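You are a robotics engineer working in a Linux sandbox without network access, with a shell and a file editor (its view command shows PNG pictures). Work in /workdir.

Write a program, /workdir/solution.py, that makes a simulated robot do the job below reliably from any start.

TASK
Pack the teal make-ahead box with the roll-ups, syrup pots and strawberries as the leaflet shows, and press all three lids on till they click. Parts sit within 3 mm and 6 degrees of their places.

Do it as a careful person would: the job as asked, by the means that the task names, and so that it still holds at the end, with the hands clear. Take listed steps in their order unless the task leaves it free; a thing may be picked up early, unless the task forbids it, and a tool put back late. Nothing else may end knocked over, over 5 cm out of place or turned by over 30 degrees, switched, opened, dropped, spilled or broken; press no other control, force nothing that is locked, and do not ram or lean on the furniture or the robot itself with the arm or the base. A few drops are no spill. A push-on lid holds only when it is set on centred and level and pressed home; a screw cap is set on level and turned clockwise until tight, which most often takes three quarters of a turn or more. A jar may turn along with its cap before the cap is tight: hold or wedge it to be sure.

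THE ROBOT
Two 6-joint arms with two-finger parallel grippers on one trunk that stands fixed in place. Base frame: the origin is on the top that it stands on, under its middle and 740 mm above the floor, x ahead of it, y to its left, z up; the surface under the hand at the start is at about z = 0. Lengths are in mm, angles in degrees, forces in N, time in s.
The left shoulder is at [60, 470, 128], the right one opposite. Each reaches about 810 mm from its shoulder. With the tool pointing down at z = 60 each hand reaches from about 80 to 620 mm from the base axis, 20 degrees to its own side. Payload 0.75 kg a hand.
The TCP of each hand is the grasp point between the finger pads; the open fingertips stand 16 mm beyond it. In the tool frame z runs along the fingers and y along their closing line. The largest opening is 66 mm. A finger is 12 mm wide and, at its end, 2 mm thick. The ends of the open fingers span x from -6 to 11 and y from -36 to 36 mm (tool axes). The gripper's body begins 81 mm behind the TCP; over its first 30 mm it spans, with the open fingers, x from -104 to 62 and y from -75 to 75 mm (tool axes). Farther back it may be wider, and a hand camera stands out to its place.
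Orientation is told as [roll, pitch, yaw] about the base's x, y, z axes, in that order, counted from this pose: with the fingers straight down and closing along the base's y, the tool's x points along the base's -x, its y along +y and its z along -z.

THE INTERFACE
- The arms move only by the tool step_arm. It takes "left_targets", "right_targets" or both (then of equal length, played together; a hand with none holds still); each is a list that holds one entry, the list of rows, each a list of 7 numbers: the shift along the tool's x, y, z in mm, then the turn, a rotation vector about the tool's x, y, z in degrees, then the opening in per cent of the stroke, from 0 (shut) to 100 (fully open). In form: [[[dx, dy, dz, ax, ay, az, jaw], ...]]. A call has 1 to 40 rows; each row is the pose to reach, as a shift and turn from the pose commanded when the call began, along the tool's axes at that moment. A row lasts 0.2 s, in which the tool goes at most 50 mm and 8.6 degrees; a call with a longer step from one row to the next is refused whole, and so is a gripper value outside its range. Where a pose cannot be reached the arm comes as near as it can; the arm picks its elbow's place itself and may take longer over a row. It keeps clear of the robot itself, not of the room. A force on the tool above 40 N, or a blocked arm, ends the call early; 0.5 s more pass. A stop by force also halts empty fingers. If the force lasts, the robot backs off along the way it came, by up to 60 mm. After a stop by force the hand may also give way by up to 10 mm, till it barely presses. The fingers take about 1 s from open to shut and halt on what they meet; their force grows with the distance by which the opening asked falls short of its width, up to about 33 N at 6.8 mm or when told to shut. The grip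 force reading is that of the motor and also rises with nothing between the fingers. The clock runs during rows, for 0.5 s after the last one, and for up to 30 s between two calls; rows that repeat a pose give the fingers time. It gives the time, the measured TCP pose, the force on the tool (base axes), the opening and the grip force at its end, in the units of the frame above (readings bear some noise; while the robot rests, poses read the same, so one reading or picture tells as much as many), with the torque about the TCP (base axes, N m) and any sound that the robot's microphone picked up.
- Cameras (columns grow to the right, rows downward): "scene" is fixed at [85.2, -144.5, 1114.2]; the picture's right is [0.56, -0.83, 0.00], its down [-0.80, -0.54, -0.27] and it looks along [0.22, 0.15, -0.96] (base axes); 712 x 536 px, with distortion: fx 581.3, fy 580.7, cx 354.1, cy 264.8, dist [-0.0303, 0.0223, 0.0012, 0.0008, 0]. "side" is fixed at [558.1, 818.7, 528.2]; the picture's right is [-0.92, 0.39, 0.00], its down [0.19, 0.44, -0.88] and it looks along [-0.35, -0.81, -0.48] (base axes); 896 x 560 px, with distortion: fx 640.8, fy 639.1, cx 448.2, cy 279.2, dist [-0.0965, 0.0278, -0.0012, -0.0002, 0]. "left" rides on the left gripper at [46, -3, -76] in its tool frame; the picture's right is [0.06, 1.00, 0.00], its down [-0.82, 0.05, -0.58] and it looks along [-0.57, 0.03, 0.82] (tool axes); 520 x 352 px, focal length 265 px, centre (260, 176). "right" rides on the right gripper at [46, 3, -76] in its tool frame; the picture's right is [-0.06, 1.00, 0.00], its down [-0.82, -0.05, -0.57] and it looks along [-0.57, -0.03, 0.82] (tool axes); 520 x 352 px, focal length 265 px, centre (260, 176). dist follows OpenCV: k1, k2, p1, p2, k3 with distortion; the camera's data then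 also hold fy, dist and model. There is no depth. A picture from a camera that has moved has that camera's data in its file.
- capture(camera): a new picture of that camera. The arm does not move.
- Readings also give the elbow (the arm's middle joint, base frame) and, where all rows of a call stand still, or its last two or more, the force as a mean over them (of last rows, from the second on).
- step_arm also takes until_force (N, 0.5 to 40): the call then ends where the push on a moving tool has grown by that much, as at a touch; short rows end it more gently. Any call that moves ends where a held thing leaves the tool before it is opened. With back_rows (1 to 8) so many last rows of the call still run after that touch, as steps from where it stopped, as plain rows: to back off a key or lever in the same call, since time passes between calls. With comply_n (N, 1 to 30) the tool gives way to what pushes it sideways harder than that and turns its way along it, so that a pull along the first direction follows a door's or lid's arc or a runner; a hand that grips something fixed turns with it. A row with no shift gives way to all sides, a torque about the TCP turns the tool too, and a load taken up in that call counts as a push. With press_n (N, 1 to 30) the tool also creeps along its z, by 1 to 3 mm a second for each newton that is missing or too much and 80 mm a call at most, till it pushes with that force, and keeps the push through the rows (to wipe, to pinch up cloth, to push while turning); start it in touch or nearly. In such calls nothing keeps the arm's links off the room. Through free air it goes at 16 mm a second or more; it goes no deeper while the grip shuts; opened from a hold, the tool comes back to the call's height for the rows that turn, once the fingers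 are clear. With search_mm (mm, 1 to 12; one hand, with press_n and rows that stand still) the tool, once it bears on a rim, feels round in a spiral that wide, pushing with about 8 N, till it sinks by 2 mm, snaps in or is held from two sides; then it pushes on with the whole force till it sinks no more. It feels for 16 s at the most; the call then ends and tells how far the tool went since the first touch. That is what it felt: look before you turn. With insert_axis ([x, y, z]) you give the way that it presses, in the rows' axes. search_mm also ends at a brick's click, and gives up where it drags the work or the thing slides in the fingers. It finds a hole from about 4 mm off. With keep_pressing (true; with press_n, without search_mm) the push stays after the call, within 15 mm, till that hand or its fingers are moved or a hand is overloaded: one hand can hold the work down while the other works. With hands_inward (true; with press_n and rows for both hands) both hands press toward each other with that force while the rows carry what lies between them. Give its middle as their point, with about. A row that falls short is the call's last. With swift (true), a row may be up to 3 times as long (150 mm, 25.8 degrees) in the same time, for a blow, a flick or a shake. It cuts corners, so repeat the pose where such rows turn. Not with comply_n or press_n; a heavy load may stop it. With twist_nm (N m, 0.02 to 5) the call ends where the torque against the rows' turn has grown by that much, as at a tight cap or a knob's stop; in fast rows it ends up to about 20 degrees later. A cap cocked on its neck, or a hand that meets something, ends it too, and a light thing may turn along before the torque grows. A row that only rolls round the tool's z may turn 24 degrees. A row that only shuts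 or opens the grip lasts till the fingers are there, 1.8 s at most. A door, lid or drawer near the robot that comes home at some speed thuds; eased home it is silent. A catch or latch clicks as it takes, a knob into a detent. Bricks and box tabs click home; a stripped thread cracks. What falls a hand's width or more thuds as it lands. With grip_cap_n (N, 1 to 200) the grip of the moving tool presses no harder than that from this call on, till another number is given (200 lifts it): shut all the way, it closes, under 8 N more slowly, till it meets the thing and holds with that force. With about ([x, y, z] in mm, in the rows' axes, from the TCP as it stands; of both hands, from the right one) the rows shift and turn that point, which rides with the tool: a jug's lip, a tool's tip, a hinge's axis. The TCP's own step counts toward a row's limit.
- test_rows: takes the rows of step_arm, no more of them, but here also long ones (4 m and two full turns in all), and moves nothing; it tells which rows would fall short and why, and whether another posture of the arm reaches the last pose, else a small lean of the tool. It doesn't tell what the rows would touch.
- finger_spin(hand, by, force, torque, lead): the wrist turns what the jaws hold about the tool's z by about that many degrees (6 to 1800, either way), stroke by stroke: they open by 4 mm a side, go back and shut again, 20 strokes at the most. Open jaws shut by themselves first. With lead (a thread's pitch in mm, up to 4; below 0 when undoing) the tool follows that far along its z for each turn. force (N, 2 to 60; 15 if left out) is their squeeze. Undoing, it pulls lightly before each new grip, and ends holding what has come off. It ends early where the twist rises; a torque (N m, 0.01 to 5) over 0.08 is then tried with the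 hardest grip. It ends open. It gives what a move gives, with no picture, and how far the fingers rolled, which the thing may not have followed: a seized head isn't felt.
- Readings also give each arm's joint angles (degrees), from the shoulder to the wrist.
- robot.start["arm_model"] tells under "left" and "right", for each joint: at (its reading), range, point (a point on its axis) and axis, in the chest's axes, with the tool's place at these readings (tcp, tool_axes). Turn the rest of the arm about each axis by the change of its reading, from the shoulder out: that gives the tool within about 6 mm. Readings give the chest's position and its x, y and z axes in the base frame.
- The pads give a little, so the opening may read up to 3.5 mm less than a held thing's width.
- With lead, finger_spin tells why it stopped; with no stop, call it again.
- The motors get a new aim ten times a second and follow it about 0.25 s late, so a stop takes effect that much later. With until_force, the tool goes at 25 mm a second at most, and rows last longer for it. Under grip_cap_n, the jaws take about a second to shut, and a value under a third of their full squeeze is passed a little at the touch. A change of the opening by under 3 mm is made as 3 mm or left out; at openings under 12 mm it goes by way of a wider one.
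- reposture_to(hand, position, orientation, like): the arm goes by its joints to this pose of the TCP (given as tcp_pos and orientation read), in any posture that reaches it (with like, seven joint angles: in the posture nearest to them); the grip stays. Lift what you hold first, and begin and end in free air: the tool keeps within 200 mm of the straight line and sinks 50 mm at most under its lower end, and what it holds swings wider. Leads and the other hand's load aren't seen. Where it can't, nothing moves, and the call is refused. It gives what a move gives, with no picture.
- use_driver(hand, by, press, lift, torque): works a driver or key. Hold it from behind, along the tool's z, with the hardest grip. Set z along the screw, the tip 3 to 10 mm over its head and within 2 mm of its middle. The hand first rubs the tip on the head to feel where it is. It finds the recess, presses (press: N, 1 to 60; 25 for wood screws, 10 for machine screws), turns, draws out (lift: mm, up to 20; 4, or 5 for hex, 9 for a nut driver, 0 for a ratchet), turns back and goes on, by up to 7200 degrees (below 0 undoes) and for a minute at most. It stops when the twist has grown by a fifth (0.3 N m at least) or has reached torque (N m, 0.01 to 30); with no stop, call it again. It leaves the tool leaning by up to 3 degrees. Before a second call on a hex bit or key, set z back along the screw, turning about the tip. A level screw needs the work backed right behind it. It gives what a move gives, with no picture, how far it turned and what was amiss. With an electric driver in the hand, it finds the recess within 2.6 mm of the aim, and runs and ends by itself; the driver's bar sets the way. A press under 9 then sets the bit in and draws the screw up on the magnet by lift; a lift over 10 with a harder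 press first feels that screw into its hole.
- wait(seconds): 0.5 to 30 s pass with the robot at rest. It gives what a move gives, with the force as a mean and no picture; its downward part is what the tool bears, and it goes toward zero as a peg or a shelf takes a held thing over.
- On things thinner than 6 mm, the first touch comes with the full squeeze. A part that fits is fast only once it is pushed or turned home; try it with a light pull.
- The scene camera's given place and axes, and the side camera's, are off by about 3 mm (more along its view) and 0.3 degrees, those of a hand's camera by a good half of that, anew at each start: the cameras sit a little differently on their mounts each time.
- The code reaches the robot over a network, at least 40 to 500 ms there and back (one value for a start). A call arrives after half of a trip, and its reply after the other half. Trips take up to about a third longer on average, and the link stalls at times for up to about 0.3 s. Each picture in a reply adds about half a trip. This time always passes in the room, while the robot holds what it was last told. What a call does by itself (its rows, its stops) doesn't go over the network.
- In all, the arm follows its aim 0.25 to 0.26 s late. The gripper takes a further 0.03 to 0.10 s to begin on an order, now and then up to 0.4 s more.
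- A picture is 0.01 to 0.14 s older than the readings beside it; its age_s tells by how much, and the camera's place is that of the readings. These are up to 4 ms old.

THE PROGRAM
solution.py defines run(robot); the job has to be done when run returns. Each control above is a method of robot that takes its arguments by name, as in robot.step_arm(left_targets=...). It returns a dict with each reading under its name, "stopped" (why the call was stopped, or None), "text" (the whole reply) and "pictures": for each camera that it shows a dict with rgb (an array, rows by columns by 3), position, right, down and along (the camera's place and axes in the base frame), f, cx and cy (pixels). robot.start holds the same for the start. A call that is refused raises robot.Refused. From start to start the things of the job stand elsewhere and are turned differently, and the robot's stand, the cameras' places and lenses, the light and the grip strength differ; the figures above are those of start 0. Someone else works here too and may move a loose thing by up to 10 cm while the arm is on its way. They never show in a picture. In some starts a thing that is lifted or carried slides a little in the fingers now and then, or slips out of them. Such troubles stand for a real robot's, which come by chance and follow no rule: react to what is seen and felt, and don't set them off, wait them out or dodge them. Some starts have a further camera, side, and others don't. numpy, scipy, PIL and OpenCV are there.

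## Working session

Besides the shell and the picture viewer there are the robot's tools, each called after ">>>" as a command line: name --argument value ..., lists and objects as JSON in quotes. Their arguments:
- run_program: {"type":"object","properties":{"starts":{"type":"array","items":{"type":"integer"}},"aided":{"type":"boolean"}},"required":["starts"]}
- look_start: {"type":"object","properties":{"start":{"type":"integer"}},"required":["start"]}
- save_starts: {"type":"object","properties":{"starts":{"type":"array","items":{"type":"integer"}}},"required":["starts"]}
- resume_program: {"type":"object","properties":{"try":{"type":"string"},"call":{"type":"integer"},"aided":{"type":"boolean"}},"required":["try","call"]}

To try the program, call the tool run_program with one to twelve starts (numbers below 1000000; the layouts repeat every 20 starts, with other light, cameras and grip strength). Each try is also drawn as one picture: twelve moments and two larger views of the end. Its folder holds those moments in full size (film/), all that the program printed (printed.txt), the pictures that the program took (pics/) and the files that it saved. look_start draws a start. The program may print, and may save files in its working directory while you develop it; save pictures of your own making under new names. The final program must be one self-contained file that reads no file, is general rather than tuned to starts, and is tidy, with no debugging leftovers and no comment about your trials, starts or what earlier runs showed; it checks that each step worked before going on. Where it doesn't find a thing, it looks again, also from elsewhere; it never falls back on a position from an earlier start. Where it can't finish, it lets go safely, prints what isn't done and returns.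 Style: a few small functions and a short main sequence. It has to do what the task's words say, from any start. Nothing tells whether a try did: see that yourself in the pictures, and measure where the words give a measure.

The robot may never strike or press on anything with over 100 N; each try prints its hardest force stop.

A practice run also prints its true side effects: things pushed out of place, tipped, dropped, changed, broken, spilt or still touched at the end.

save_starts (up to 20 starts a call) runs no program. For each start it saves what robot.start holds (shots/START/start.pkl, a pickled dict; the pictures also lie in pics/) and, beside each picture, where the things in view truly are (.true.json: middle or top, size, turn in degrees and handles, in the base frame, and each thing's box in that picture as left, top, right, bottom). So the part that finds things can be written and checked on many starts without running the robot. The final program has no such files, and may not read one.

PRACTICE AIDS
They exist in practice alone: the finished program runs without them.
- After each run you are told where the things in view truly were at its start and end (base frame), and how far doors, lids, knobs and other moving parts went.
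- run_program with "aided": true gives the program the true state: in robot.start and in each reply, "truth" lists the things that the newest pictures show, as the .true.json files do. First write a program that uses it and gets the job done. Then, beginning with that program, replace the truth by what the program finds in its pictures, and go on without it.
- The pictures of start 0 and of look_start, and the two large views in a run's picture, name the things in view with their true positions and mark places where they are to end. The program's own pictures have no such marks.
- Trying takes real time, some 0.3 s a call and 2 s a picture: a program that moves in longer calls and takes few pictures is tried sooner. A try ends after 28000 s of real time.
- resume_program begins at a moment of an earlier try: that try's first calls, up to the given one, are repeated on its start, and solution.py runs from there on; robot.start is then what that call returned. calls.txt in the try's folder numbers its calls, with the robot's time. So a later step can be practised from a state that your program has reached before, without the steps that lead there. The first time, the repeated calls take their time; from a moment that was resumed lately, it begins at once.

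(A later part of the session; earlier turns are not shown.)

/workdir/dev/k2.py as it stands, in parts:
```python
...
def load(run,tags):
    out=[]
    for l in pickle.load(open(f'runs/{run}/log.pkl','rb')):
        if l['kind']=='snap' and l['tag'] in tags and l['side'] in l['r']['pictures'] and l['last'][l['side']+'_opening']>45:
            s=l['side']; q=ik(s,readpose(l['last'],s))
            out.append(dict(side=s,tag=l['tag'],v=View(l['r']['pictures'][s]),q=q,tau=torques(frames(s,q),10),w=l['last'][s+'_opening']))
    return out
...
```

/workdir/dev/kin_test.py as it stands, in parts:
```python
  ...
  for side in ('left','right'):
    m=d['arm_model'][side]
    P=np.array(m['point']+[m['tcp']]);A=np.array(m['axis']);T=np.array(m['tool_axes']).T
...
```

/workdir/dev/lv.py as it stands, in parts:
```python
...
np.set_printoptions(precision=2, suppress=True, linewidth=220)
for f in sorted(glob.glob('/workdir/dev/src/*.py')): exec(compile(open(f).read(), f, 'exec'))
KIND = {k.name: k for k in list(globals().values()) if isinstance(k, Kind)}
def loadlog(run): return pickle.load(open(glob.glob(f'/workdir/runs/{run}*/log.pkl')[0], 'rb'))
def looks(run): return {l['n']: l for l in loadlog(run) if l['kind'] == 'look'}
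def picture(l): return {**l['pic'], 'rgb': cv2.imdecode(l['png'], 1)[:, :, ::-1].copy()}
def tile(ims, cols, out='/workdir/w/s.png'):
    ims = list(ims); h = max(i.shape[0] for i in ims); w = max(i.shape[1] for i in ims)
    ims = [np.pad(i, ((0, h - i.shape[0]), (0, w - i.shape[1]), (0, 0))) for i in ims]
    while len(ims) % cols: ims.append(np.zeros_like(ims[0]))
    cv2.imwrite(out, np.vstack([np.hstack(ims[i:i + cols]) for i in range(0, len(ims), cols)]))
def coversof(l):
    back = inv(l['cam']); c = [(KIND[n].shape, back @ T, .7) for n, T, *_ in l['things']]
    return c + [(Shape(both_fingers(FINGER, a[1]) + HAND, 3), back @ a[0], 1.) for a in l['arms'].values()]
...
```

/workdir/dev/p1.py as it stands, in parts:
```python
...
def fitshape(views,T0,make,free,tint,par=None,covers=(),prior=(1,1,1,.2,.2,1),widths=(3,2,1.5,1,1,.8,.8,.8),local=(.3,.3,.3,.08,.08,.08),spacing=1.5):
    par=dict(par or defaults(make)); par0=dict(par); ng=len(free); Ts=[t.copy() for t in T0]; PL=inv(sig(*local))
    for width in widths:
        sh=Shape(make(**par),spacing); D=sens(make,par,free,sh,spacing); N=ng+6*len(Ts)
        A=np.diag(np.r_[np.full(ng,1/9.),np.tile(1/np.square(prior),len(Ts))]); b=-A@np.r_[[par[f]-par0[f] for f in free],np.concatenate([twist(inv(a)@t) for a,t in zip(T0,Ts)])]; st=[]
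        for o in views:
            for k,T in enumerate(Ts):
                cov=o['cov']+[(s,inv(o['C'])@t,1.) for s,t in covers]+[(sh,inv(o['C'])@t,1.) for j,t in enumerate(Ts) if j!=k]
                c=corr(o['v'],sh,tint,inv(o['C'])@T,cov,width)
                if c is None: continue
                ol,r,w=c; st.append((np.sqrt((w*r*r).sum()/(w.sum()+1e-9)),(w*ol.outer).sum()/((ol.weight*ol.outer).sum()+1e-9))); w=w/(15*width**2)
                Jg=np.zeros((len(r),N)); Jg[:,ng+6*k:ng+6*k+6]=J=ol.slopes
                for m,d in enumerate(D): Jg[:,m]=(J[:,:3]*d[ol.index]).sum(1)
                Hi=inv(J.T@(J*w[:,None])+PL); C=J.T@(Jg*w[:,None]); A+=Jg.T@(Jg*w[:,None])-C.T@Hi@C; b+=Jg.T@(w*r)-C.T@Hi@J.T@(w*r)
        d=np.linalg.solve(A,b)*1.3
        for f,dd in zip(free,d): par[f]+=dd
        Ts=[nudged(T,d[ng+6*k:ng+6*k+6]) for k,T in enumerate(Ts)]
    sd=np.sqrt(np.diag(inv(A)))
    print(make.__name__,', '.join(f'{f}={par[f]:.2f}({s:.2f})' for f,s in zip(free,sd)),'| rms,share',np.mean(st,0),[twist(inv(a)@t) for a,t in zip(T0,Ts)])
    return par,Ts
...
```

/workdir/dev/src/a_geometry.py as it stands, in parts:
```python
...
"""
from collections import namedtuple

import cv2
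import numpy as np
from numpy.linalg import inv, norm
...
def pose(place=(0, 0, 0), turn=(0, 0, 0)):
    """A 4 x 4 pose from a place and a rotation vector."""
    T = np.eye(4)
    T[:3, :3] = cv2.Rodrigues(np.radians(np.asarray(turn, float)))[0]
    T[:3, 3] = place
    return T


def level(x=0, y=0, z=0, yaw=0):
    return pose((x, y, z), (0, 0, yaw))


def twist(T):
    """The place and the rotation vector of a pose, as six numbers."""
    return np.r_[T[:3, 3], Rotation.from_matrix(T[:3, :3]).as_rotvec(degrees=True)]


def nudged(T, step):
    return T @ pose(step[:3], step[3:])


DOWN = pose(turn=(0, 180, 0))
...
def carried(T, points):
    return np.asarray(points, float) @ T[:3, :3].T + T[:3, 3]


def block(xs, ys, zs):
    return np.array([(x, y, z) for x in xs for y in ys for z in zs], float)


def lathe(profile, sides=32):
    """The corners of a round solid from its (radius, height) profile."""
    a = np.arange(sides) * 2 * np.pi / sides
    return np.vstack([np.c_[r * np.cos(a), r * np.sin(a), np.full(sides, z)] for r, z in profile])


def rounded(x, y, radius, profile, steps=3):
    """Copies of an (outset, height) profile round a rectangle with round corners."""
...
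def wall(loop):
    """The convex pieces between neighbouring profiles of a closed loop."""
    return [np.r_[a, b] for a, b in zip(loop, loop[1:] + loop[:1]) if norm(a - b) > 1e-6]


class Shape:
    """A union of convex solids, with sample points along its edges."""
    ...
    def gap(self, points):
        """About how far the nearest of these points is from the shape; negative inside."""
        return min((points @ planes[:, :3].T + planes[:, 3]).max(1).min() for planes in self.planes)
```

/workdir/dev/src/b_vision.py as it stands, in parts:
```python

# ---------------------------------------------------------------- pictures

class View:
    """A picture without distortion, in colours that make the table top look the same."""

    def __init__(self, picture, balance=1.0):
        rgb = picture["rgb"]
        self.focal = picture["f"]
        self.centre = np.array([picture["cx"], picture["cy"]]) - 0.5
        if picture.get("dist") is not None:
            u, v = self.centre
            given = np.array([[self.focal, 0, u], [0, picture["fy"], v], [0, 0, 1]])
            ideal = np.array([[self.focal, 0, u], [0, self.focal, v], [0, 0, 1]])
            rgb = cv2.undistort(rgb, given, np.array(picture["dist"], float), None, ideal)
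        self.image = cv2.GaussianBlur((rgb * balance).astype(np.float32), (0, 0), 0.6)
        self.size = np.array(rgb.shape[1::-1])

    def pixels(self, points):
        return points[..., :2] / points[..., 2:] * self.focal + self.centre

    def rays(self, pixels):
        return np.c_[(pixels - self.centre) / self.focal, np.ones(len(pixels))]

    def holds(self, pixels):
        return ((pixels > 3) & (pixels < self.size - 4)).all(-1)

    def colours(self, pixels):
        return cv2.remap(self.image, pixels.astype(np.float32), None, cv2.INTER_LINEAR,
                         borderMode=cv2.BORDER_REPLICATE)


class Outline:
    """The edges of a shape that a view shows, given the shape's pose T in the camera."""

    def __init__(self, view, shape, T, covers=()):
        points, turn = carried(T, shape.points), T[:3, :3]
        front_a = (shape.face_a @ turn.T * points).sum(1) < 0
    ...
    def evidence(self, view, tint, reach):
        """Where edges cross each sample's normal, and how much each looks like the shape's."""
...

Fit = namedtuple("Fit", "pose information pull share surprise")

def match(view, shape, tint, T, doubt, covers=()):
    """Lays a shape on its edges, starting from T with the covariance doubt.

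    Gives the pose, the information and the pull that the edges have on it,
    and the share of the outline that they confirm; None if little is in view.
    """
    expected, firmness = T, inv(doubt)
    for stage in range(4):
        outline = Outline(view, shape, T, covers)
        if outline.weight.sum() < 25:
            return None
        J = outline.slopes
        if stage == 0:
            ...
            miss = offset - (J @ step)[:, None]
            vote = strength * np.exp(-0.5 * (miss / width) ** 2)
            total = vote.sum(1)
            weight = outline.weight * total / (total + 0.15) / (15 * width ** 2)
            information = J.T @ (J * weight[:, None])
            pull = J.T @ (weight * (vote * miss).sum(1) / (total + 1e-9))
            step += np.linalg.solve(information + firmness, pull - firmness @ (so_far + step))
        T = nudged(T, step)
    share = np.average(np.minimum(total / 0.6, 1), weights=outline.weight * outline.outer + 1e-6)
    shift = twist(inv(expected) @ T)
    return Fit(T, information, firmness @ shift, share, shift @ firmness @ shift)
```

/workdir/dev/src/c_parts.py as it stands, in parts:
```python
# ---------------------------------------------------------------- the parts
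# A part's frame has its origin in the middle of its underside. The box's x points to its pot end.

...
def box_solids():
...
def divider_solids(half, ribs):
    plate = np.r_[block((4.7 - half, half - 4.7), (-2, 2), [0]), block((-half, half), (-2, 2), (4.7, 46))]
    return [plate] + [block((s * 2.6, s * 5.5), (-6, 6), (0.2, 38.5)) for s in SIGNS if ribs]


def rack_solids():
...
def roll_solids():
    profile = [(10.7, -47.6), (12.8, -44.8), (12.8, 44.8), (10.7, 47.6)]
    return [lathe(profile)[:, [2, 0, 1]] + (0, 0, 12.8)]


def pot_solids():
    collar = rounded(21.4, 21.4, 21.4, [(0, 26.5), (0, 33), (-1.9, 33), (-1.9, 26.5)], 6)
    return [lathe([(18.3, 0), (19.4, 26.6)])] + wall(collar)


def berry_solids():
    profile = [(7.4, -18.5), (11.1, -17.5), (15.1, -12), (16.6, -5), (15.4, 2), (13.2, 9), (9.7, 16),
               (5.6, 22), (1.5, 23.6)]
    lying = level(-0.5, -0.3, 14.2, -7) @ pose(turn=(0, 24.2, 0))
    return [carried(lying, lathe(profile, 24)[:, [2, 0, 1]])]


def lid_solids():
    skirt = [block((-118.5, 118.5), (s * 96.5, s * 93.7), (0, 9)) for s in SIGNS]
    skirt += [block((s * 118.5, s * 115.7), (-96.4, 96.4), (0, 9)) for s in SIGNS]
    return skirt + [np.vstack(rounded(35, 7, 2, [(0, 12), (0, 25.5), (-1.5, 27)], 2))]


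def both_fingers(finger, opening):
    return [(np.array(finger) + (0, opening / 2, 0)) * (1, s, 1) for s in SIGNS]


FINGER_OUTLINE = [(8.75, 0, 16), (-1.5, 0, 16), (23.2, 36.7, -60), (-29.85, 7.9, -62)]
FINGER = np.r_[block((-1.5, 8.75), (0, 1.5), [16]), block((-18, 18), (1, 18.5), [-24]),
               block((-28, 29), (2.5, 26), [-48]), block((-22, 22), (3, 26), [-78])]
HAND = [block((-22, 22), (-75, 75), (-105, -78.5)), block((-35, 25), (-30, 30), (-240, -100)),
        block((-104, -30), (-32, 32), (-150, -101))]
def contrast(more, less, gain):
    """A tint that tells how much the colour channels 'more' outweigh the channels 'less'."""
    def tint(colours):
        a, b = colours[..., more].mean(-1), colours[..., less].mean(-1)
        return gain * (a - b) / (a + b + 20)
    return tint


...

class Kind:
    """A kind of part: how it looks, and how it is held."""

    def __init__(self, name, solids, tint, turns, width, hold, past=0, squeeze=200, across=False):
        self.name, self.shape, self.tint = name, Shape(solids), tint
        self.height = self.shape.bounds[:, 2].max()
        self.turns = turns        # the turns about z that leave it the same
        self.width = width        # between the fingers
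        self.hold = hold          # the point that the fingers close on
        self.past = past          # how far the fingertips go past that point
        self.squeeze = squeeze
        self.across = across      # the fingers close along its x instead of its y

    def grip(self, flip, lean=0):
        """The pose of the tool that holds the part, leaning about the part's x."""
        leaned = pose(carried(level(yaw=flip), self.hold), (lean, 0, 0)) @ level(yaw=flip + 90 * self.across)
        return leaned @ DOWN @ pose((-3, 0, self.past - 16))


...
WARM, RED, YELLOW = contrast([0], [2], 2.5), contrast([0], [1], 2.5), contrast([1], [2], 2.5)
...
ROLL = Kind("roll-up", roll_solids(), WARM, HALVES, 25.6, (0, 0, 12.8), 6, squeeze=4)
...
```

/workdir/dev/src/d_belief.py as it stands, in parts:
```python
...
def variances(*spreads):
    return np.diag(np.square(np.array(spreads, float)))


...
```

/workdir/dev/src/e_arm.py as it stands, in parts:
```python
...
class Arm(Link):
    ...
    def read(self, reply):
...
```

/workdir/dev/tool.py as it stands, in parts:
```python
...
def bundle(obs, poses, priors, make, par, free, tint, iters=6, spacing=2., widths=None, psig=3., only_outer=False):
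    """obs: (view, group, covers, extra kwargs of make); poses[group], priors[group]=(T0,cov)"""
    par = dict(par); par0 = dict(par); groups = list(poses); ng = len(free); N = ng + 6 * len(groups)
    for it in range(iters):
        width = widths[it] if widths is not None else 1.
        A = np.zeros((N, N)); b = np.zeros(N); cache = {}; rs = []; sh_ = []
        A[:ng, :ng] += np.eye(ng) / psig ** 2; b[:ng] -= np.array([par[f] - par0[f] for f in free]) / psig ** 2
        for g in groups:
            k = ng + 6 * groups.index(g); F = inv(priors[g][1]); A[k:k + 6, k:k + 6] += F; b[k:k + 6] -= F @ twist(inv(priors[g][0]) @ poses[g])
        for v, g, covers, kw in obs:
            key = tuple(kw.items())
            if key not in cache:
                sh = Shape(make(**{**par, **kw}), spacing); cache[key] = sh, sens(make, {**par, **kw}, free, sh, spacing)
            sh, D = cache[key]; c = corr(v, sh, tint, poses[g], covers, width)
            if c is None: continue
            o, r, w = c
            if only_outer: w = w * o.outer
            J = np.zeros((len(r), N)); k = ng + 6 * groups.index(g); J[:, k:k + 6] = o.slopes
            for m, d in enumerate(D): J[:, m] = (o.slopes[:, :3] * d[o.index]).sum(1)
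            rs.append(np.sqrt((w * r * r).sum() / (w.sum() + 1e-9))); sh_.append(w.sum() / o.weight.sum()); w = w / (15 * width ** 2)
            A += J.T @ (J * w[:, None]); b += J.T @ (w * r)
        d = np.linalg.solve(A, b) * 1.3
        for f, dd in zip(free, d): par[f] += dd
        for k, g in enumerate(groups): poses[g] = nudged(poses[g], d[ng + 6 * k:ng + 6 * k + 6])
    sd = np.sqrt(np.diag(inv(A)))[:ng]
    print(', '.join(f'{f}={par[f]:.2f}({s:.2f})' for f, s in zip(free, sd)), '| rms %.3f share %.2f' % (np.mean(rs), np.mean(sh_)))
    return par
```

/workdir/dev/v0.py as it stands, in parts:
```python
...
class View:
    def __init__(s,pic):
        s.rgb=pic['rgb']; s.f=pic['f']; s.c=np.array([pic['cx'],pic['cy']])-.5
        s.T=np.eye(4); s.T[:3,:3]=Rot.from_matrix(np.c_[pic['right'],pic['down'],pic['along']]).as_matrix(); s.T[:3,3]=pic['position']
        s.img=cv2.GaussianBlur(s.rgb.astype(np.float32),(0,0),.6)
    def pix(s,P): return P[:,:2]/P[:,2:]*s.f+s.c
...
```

```bash
cd /workdir; cat > dev/fit.py <<'E'
"""shape fitting on new-style logs"""
import sys; sys.path.insert(0,'/workdir/dev')
from lv import *
import inspect
from scipy.spatial import cKDTree
def defaults(f): return {k: p.default for k, p in inspect.signature(f).parameters.items()}
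def sens(make, par, free, sh, spacing):
    S0 = make(**par); P0 = np.vstack(S0); base = 0; rows = []
    for s in S0:
        h = ConvexHull(s); nn = h.equations[:, :3]
        for i, tri in enumerate(h.simplices):
            for c, j in enumerate(h.neighbors[i]):
                if j > i and nn[i] @ nn[j] < .9999:
                    a, b = np.delete(tri, c); n = max(1, round(norm(s[a] - s[b]) / spacing)); rows += [(a + base, b + base, (m + .5) / n) for m in range(n)]
        base += len(s)
    rows = np.array(rows); a, b, t = rows[:, 0].astype(int), rows[:, 1].astype(int), rows[:, 2:]
    k = cKDTree(P0[a] * (1 - t) + P0[b] * t).query(sh.points)[1]; a, b, t = a[k], b[k], t[k]
    return [(lambda d: d[a] * (1 - t) + d[b] * t)((np.vstack(make(**{**par, f: par[f] + .01})) - P0) / .01) for f in free]
def fitshape(obs, poses, make, free, tint, par=None, prior=(1,1,1,.2,.2,1), widths=(3,2,1.5,1,1,.8,.8,.8), local=(.3,.3,.3,.08,.08,.08), spacing=2., psig=3.):
    """obs: (view, cam, covers, group); poses[group] world pose"""
    par = {**defaults(make), **(par or {})}; par0 = dict(par); ng = len(free); keys = list(poses); Ts = dict(poses); PL = inv(variances(*local))
    for width in widths:
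        sh = Shape(make(**par), spacing); D = sens(make, par, free, sh, spacing); N = ng + 6 * len(keys)
        A = np.diag(np.r_[np.full(ng, psig ** -2), np.tile(1 / np.square(prior), len(keys))]); b = -A @ np.r_[[par[f] - par0[f] for f in free], np.concatenate([twist(inv(poses[k]) @ Ts[k]) for k in keys])]; st = []
        for v, C, cov, g in obs:
            o = Outline(v, sh, inv(C) @ Ts[g], cov)
            if len(o.index) < 5: continue
            off, s = o.evidence(v, tint, int(max(6, 3 * width))); vote = s * np.exp(-.5 * (off / width) ** 2); tot = vote.sum(1); r = (vote * off).sum(1) / (tot + 1e-9); w = o.weight * tot / (tot + .15)
            st.append((np.sqrt((w * r * r).sum() / (w.sum() + 1e-9)), np.average(np.minimum(tot / .6, 1), weights=o.weight * o.outer + 1e-6))); w = w / (15 * width ** 2); k = ng + 6 * keys.index(g)
            Jg = np.zeros((len(r), N)); Jg[:, k:k + 6] = J = o.slopes
            for m, d in enumerate(D): Jg[:, m] = (J[:, :3] * d[o.index]).sum(1)
            Hi = inv(J.T @ (J * w[:, None]) + PL); Cc = J.T @ (Jg * w[:, None]); A += Jg.T @ (Jg * w[:, None]) - Cc.T @ Hi @ Cc; b += Jg.T @ (w * r) - Cc.T @ Hi @ J.T @ (w * r)
        d = np.linalg.solve(A, b) * 1.3
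        for f, dd in zip(free, d): par[f] += dd
        Ts = {g: nudged(Ts[g], d[ng + 6 * k:ng + 6 * k + 6]) for k, g in enumerate(keys)}
    sd = np.sqrt(np.diag(inv(A)))
    print(make.__name__, ', '.join(f'{f}={par[f]:.2f}({s:.2f})' for f, s in zip(free, sd)), '| rms,share', np.mean(st, 0), [twist(inv(poses[k]) @ Ts[k]) for k in keys[:4]])
    return par, Ts
def drawn(v, C, cov, sh, T, scale=2):
    im = cv2.resize(v.image.clip(0, 255).astype(np.uint8)[:, :, ::-1], None, fx=scale, fy=scale, interpolation=cv2.INTER_CUBIC); o = Outline(v, sh, inv(C) @ T, cov)
    for p, out in zip(o.pixels, o.outer): cv2.circle(im, tuple(np.round(((p + .5) * scale - .5) * 4).astype(int)), 4, (0, 0, 255) if out else (255, 0, 255), -1, shift=2)
    return im[::-1, ::-1].copy()
E
cat > dev/q6.py <<'E'
import sys; sys.path.insert(0,'dev')
from fit import *
L=looks('010'); log=loadlog('010')
def tray(a=160,b=155,r=12,h=17,t=4,f=4.3,c=2,low=2,z0=.5):
    return [block((-a+9,a-9),(-b+9,b-9),(z0+.1,f))]+wall(rounded(a,b,r,[(-low,z0),(0,z0+3),(0,h-c/2),(-c/2,h),(-t+c/2,h),(-t,h-c/2),(-t-low,z0+.2)]))
cool=contrast([2],[0],4)
obs=[(View(picture(L[n])),L[n]['cam'],coversof(L[n]),g) for n in list(range(2,17))+[24,25,26,34,35] for g in 'LR']
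p,T=fitshape(obs,{'L':level(365,292.5,0,-90),'R':level(363,-318.5,0,-90)},tray,'a b r h t low'.split(),cool,prior=(2,2,.4,.1,.1,.5),spacing=4)
sh=Shape(tray(**p),4); ims=[drawn(*obs[k][:3],sh,T[obs[k][3]],1.6) for k in (25,36)]
def roll(sy=10.6,sz=12.8,a=47.6): return [roll_solids()[0]*(a/47.6,sy/12.8,sz/12.8)+(0,0,12.8-sz)]
obs=[];P={}
for n0,ns in ((45,(46,47,48)),(55,(56,57,58)),(65,(66,67,68)),(75,(76,77,78))):
    k=[i for i,t in enumerate(L[ns[0]]['things']) if t[2]][0]; i=[j for j,e in enumerate(log) if e['kind']=='look' and e['n']==ns[0]][0]
    h=inv(log[i-2]['pose'])@L[n0]['things'][k][1]; G=ROLL.grip(0,0); hc=h@level(z=12.8); hc[:3,:3]=inv(G)[:3,:3]@(np.eye(3) if (inv(G)[:3,0]@h[:3,0])>0 else level(yaw=180)[:3,:3]); hc[1,3]=0; P[n0]=hc@level(z=-12.8); print(L[ns[0]]['arms']['left'][1])
    for n in ns:
        c=coversof(L[n]); obs.append((View(picture(L[n])),inv(L[n]['arms']['left'][0])@L[n]['cam'],c[:k]+c[k+1:],n0))
p,T=fitshape(obs,P,roll,['sy','sz'],WARM,prior=(1,1,1,.1,2,2),local=(.5,.5,.5,.1,.1,.1))
sh=Shape(roll(**p),2); ims+=[drawn(*obs[0][:3],sh,T[45],1.6),drawn(*obs[4][:3],sh,T[55],4.8)[560:1120,900:1730]]
tile(ims,2)
E
python dev/q6.py
```

```text
tray a=160.31(0.15), b=156.17(0.22), r=14.39(0.52), h=9.31(0.20), t=3.48(0.14), low=0.34(0.11) | rms,share [0.66 0.47] [array([-1.11, -0.66,  1.67,  0.17, -0.37, -0.24]), array([ 1.12,  0.74,  0.52, -0.02,  0.06, -0.19])]
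21.2
21.6
21.4
20.9
roll sy=10.79(0.05), sz=13.99(0.45) | rms,share [0.55 0.75] [array([ 0.73,  0.08, -1.06, -0.  ,  0.67,  0.22]), array([-0.42,  0.34, -0.44,  0.  ,  1.73, -0.03]), array([-0.57,  0.22, -0.21, -0.  ,  1.38, -0.06]), array([ 0.14,  0.12, -0.21, -0.  ,  1.04,  0.02])]
```

View /workdir/w/s.png

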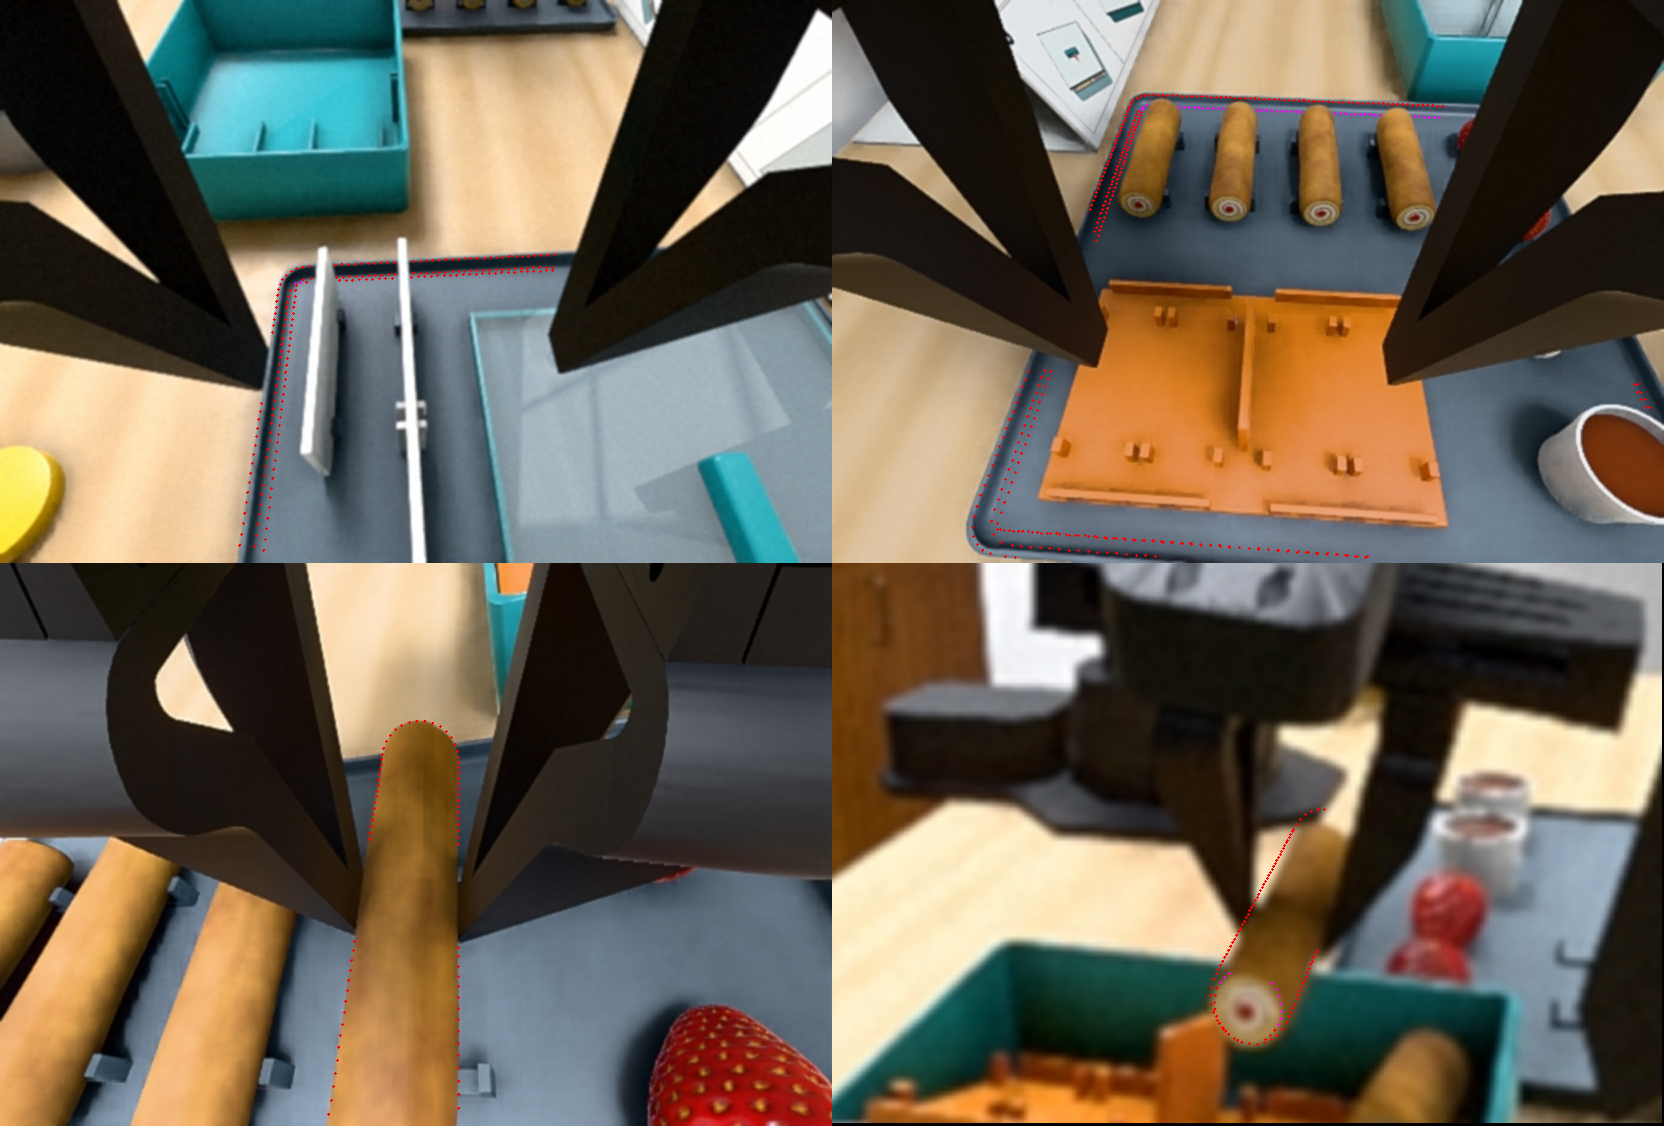

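```bash
cd /workdir; mkdir -p dev/old/src1 && cp dev/src/* dev/old/src1/ && python - <<'E'
import re,pickle
p='dev/src/a_geometry.py'; s=open(p).read()
s=s.replace("from collections import namedtuple\n","from collections import namedtuple\nfrom dataclasses import dataclass\nfrom itertools import product\n")
s=s.replace('''        return min((points @ planes[:, :3].T + planes[:, 3]).max(1).min() for planes in self.planes)
''','''        low, high = self.bounds[0] - 15, self.bounds[-1] + 15
        points = points[((points > low) & (points < high)).all(1)]
        return min((points @ planes[:, :3].T + planes[:, 3]).max(1).min(initial=15) for planes in self.planes)
''').replace("About how far the nearest of these points is from the shape; negative inside.","About how far the nearest of these points is from the shape, up to 15; negative inside.")
open(p,'w').write(s)

p='dev/src/b_vision.py'; s=open(p).read()
s=s.replace('''"""A picture without distortion, in colours that make the table top look the same."""

    def __init__(self, picture, balance=1.0):''','''"""A picture without distortion."""

    def __init__(self, picture):''').replace("(rgb * balance).astype(np.float32)","rgb.astype(np.float32)")
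s=s.replace('''        self.size = np.array(rgb.shape[1::-1])
''','''        self.size = np.array(rgb.shape[1::-1])
        turn = Rotation.from_matrix(np.c_[picture["right"], picture["down"], picture["along"]])
        self.told_pose = pose(picture["position"], turn.as_rotvec(degrees=True))
''')
s=s.replace('''                         borderMode=cv2.BORDER_REPLICATE)
''','''                         borderMode=cv2.BORDER_REPLICATE)

    def likeness(self, ranges):
        """How well each pixel lies in one of these colour ranges, with the table top as a white card."""
        wood = in_range(self.image, WOOD_RANGE) > 0.5
        gain = WOOD / np.median(self.image[wood], axis=0) if wood.mean() > 0.03 else 1
        return np.max([in_range(self.image * gain, bounds) for bounds in ranges], axis=0)
''')
s=s.replace('''# ---------------------------------------------------------------- pictures
''','''# ---------------------------------------------------------------- pictures

WOOD = np.array([190, 152, 110])
WOOD_RANGE = ((18, 46), (0.25, 0.58), (60, 252))


def in_range(image, bounds):
    """From 0 to 1: whether colours lie within soft bounds of hue, saturation and value."""
    hsv = cv2.cvtColor(image.astype(np.float32), cv2.COLOR_RGB2HSV)
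    hsv[..., 0] = (hsv[..., 0] + 60) % 360 - 60
    low, high = np.array(bounds, float).T
    return np.clip(np.minimum(hsv - low, high - hsv) / (4, 0.12, 50) + 0.5, 0, 1).prod(-1)

''')
s=s.replace('Fit = namedtuple("Fit", "pose information pull share surprise")','Fit = namedtuple("Fit", "pose information pull share score surprise")')
s=s.replace('''    Gives the pose, the information and the pull that the edges have on it,
    and the share of the outline that they confirm; None if little is in view.''','''    Gives the pose, the information and the pull that the edges have on it, and how much
    they confirm of the silhouette (share) and of all edges (score); None if little is in view.''')
s=s.replace('''    share = np.average(np.minimum(total / 0.6, 1), weights=outline.weight * outline.outer + 1e-6)
''','''    confirmed = np.minimum(total / np.where(outline.outer, 0.6, 0.45), 1)
    share, score = (np.average(confirmed, weights=outline.weight * k + 1e-6) for k in (outline.outer, 1))
''').replace("firmness @ shift, share, shift","firmness @ shift, share, score, shift")
s+='''

CELL = 2.5
TABLE = np.stack(np.meshgrid(np.arange(-40, 600, CELL), np.arange(-620, 660, CELL), indexing="ij"), -1)


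def footprint(solids, yaw):
    """A pattern that is positive under the solids and negative round them."""
    corners = [carried(level(yaw=yaw), solid)[:, 1::-1] / CELL for solid in solids]
    half = int(abs(np.vstack(corners)).max()) + 7

    def filled(groups):
        mask = np.zeros((2 * half + 1, 2 * half + 1), np.uint8)
        for points in groups:
            cv2.fillConvexPoly(mask, cv2.convexHull(np.rint((points + half) * 8).astype(np.int32)), 1, shift=3)
        return mask

    inside, distance = filled(corners), ndimage.distance_transform_edt(1 - filled([np.vstack(corners)]))
    round_it = (distance > 1) & (distance < 5)
    return (inside / inside.sum() - round_it / round_it.sum()).astype(np.float32)


def likely_places(view, camera, solids, ranges, floor=3):
    """Where upright solids in these colours may stand: (x, y, yaw), the likeliest first."""
    likeness, corners = view.likeness(ranges).astype(np.float32), np.vstack(solids)
    plan = np.zeros(TABLE.shape[:2], np.float32)
    for z in np.linspace(corners[:, 2].min(), corners[:, 2].max(), 7)[1::2]:
        seen = carried(inv(camera), np.dstack([TABLE, np.full(plan.shape, floor + z)]))
        pixels = view.pixels(np.maximum(seen, (-np.inf, -np.inf, 1))).astype(np.float32)
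        plan += cv2.remap(likeness, pixels, None, cv2.INTER_LINEAR) / 3
    yaws = np.arange(0, 180, np.degrees(5 / abs(corners[:, :2]).max()))
    scores = np.array([cv2.filter2D(plan, -1, footprint(solids, yaw)) for yaw in yaws])
    best = scores.max(0) * (TABLE[..., 0] < 520)
    peaks = np.argwhere((best == ndimage.maximum_filter(best, 9)) & (best > 0.2))
    peaks = sorted(map(tuple, peaks), key=lambda cell: -best[cell])[:14]
    return [(*TABLE[i, j], yaws[scores[:, i, j].argmax()]) for i, j in peaks]
'''
open(p,'w').write(s)

p='dev/src/c_parts.py'; s=open(p).read()
s=s.replace("# A part's frame has its origin in the middle of its underside. The box's x points to its pot end.","# A part's origin is the middle of its underside, a roll-up's is on its axis.\n# The box's x points to its pot end.")
s=s.replace("return [lathe(profile)[:, [2, 0, 1]] + (0, 0, 12.8)]","return [lathe(profile)[:, [2, 0, 1]]]")
s=re.sub(r"def lid_solids\(\):.*?\n\n\n",'''def lid_solids():
    handle = np.vstack(rounded(34.8, 7.8, 2, [(0, 12), (0, 25.3), (-1.7, 27)], 2))
    return [handle, block((-118.5, 118.5), (-96.5, 96.5), (0, 8.5))]


def tray_solids():
    rim = [(-1, 0), (0, 3), (0, 9.5), (-1, 10.5), (-2.5, 10.5), (-3.5, 9.5), (-4, 0.2)]
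    return [np.vstack(rounded(158, 153, 12, [(0, 0.1), (0, 4.3)]))] + wall(rounded(160, 155, 14, rim))


''',s,flags=re.S)
s=s[:s.index("class Kind:")]+'''WARM, COOL = contrast([0], [2], 2.5), contrast([2], [0], 4)
RED, YELLOW = contrast([0], [1], 2.5), contrast([1], [2], 2.5)
TEAL_RANGE = ((160, 200), (0.36, 2), (20, 999))
GREY_RANGE = ((-99, 999), (-1, 0.28), (45, 999))
WHITE_RANGE = ((-99, 999), (-1, 0.3), (150, 999))
ROUND, HALVES = range(0, 360, 15), (0, 180)


@dataclass(eq=False)
class Kind:
    """A kind of thing: how it looks, and how it is held."""

    name: str
    count: int
    solids: list
    tint: object              # a function of colour that falls across its silhouette
    colours: list
    coloured: int = 1         # so many of the first solids show these colours
    turns: tuple = HALVES     # the turns about z that leave it the same
    holds: tuple = ()         # the points that the fingers may close on
    past: float = 0           # how far the fingertips go past that point
    width: float = 0          # between the fingers
    squeeze: float = 200      # N
    across: bool = False      # the fingers close along its x instead of its y
    leans: tuple = (0,)       # how the tool may lean about its x
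    soft: bool = False        # it flattens in the grip

    def __post_init__(self):
        self.shape = Shape(self.solids)
        self.bottom, self.top = self.shape.bounds[[0, -1], 2]

    def grip(self, hold, spin, lean):
        """The pose of the tool that holds the thing."""
        return (level(*hold, spin + 90 * self.across) @ pose(turn=(lean, 0, 0)) @ DOWN
                @ pose((-PAD[0], 0, self.past - PAD[2])))


TRAY = Kind("tray", 2, tray_solids(), COOL, [GREY_RANGE])
BOX = Kind("box", 1, box_solids(), teal, [TEAL_RANGE], coloured=16, turns=(0,),
           holds=[(-14, 91.5, 42), (-14, -91.5, 42)], past=12, width=3)
LID = Kind("box lid", 1, lid_solids(), teal, [TEAL_RANGE], holds=[(0, 0, 21)], past=6, width=15.6)
RACK = Kind("rack", 1, rack_solids(), WARM, [((17, 31), (0.52, 2), (90, 999))],
            holds=[(0, 0, 30)], past=10, width=3.6)
LONG = Kind("long divider", 1, divider_solids(88.5, True), white, [WHITE_RANGE],
            holds=[(0, 0, 32)], past=6, width=12)
SHORT = Kind("short divider", 1, divider_solids(50, False), white, [WHITE_RANGE],
             holds=[(0, 0, 37)], past=10, width=4)
ROLL = Kind("roll-up", 4, roll_solids(), WARM, [((27, 40), (0.56, 2), (40, 999))],
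            holds=[(0, 0, 0)], past=6, width=25.6, squeeze=4, leans=(0, -9, 9, -14, 14), soft=True)
CAP = Kind("pot lid", 2, [lathe([(24, 0), (24, 9.4), (23.4, 10.4)])], YELLOW, [((39, 62), (0.52, 2), (60, 999))],
           turns=ROUND, holds=[(0, 0, 6)], past=3.5, width=48, squeeze=8)
BERRY = Kind("strawberry", 2, berry_solids(), RED, [((-15, 14), (0.5, 2), (30, 999))],
             turns=(0,), holds=[(0, 0, 11)], past=4.5, width=43, squeeze=5, across=True)
POT = Kind("syrup pot", 2, pot_solids(), white, [WHITE_RANGE, ((10, 27), (0.55, 2), (40, 190))],
           turns=ROUND, holds=[(0, 0, 29.5)], past=7, width=42, squeeze=8)
KINDS = [TRAY, BOX, LID, RACK, ROLL, CAP, BERRY, LONG, SHORT, POT]
'''
s=s.replace("FINGER_OUTLINE = ","PAD = (3, 0, 16)          # the middle of the fingertips, in the tool's frame\nFINGER_OUTLINE = ")
s=s.replace("HAND = [block","CARRIAGE = block((-22, 22), (7, 60), (-78, -58))\nHAND = [block")
open(p,'w').write(s)
st=pickle.load(open('shots/0/start.pkl','rb'))
for j in st['arm_model']['right']['joints'] if isinstance(st['arm_model']['right'],dict) and 'joints' in st['arm_model']['right'] else [st['arm_model']['right']]: print(j)
E
grep -n "test_rows" -r dev/*.py | head; grep -h -i -m3 "row" runs/00[2-4]*/printed.txt | cut -c1-400
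```

```text
{'at': [56.22, 44.94, 0.0, 20.75, 0.08, 114.7, 56.02], 'range': [[-175.0, 175.0], [-104.0, 70.0], [0.0, 0.0], [2.0, 178.0], [-175.0, 175.0], [-105.0, 126.0], [-175.0, 175.0]], 'point': [[60.0, -470.0, -48.0], [60.0, -470.0, 0.0], [60.0, -470.0, 0.0], [201.3, -258.8, 170.3], [302.6, -107.4, 252.7], [353.3, -31.6, 293.9], [352.8, -32.1, 189.1]], 'axis': [[0.0, 0.0, 1.0], [-0.8311, 0.5561, 0.0], [0.0, 0.0, 0.0], [-0.8311, 0.5561, 0.0], [0.5067, 0.7574, 0.4117], [-0.8314, 0.5556, 0.0012], [-0.0048, -0.005, -1.0]], 'slides': [False, False, False, False, False, False, False], 'tcp': [352.4, -32.6, 94.1], 'tool_axes': [[-1.0, -0.0031, 0.004], [-0.0031, 1.0, -0.0049], [-0.004, -0.005, -1.0]]}
 right t 21.9 cmd [330.  90. 110.] err [ -20.4 -220.9  -84. ] [ 0.2 18.  -4. ] F [-2.5, -2.5, 0.7] open 66.0 stopped in row 5 (right hand): the force on the tool passed its limit at 56 N (the readings are from after the stop); the commanded pose is now the measured one []
 right t 24.8 cmd [330.  90. 110.] err [ -17.5 -218.4  -77. ] [ -2.1  16.9 -21.6] F [3.1, 2.8, 2.2] open 65.7 stopped in row 10 (right hand): the arm was blocked (hand on something outside); the commanded pose is now the measured one []
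 right t 26.7 cmd [330.  90. 110.] err [ -14.3 -221.7  -73.8] [ -9.9  14.2 -75.1] F [-0.6, -1.1, -0.5] open 66.0 stopped in row 5 (right hand): the arm was blocked (hand on something outside); the commanded pose is now the measured one []
```

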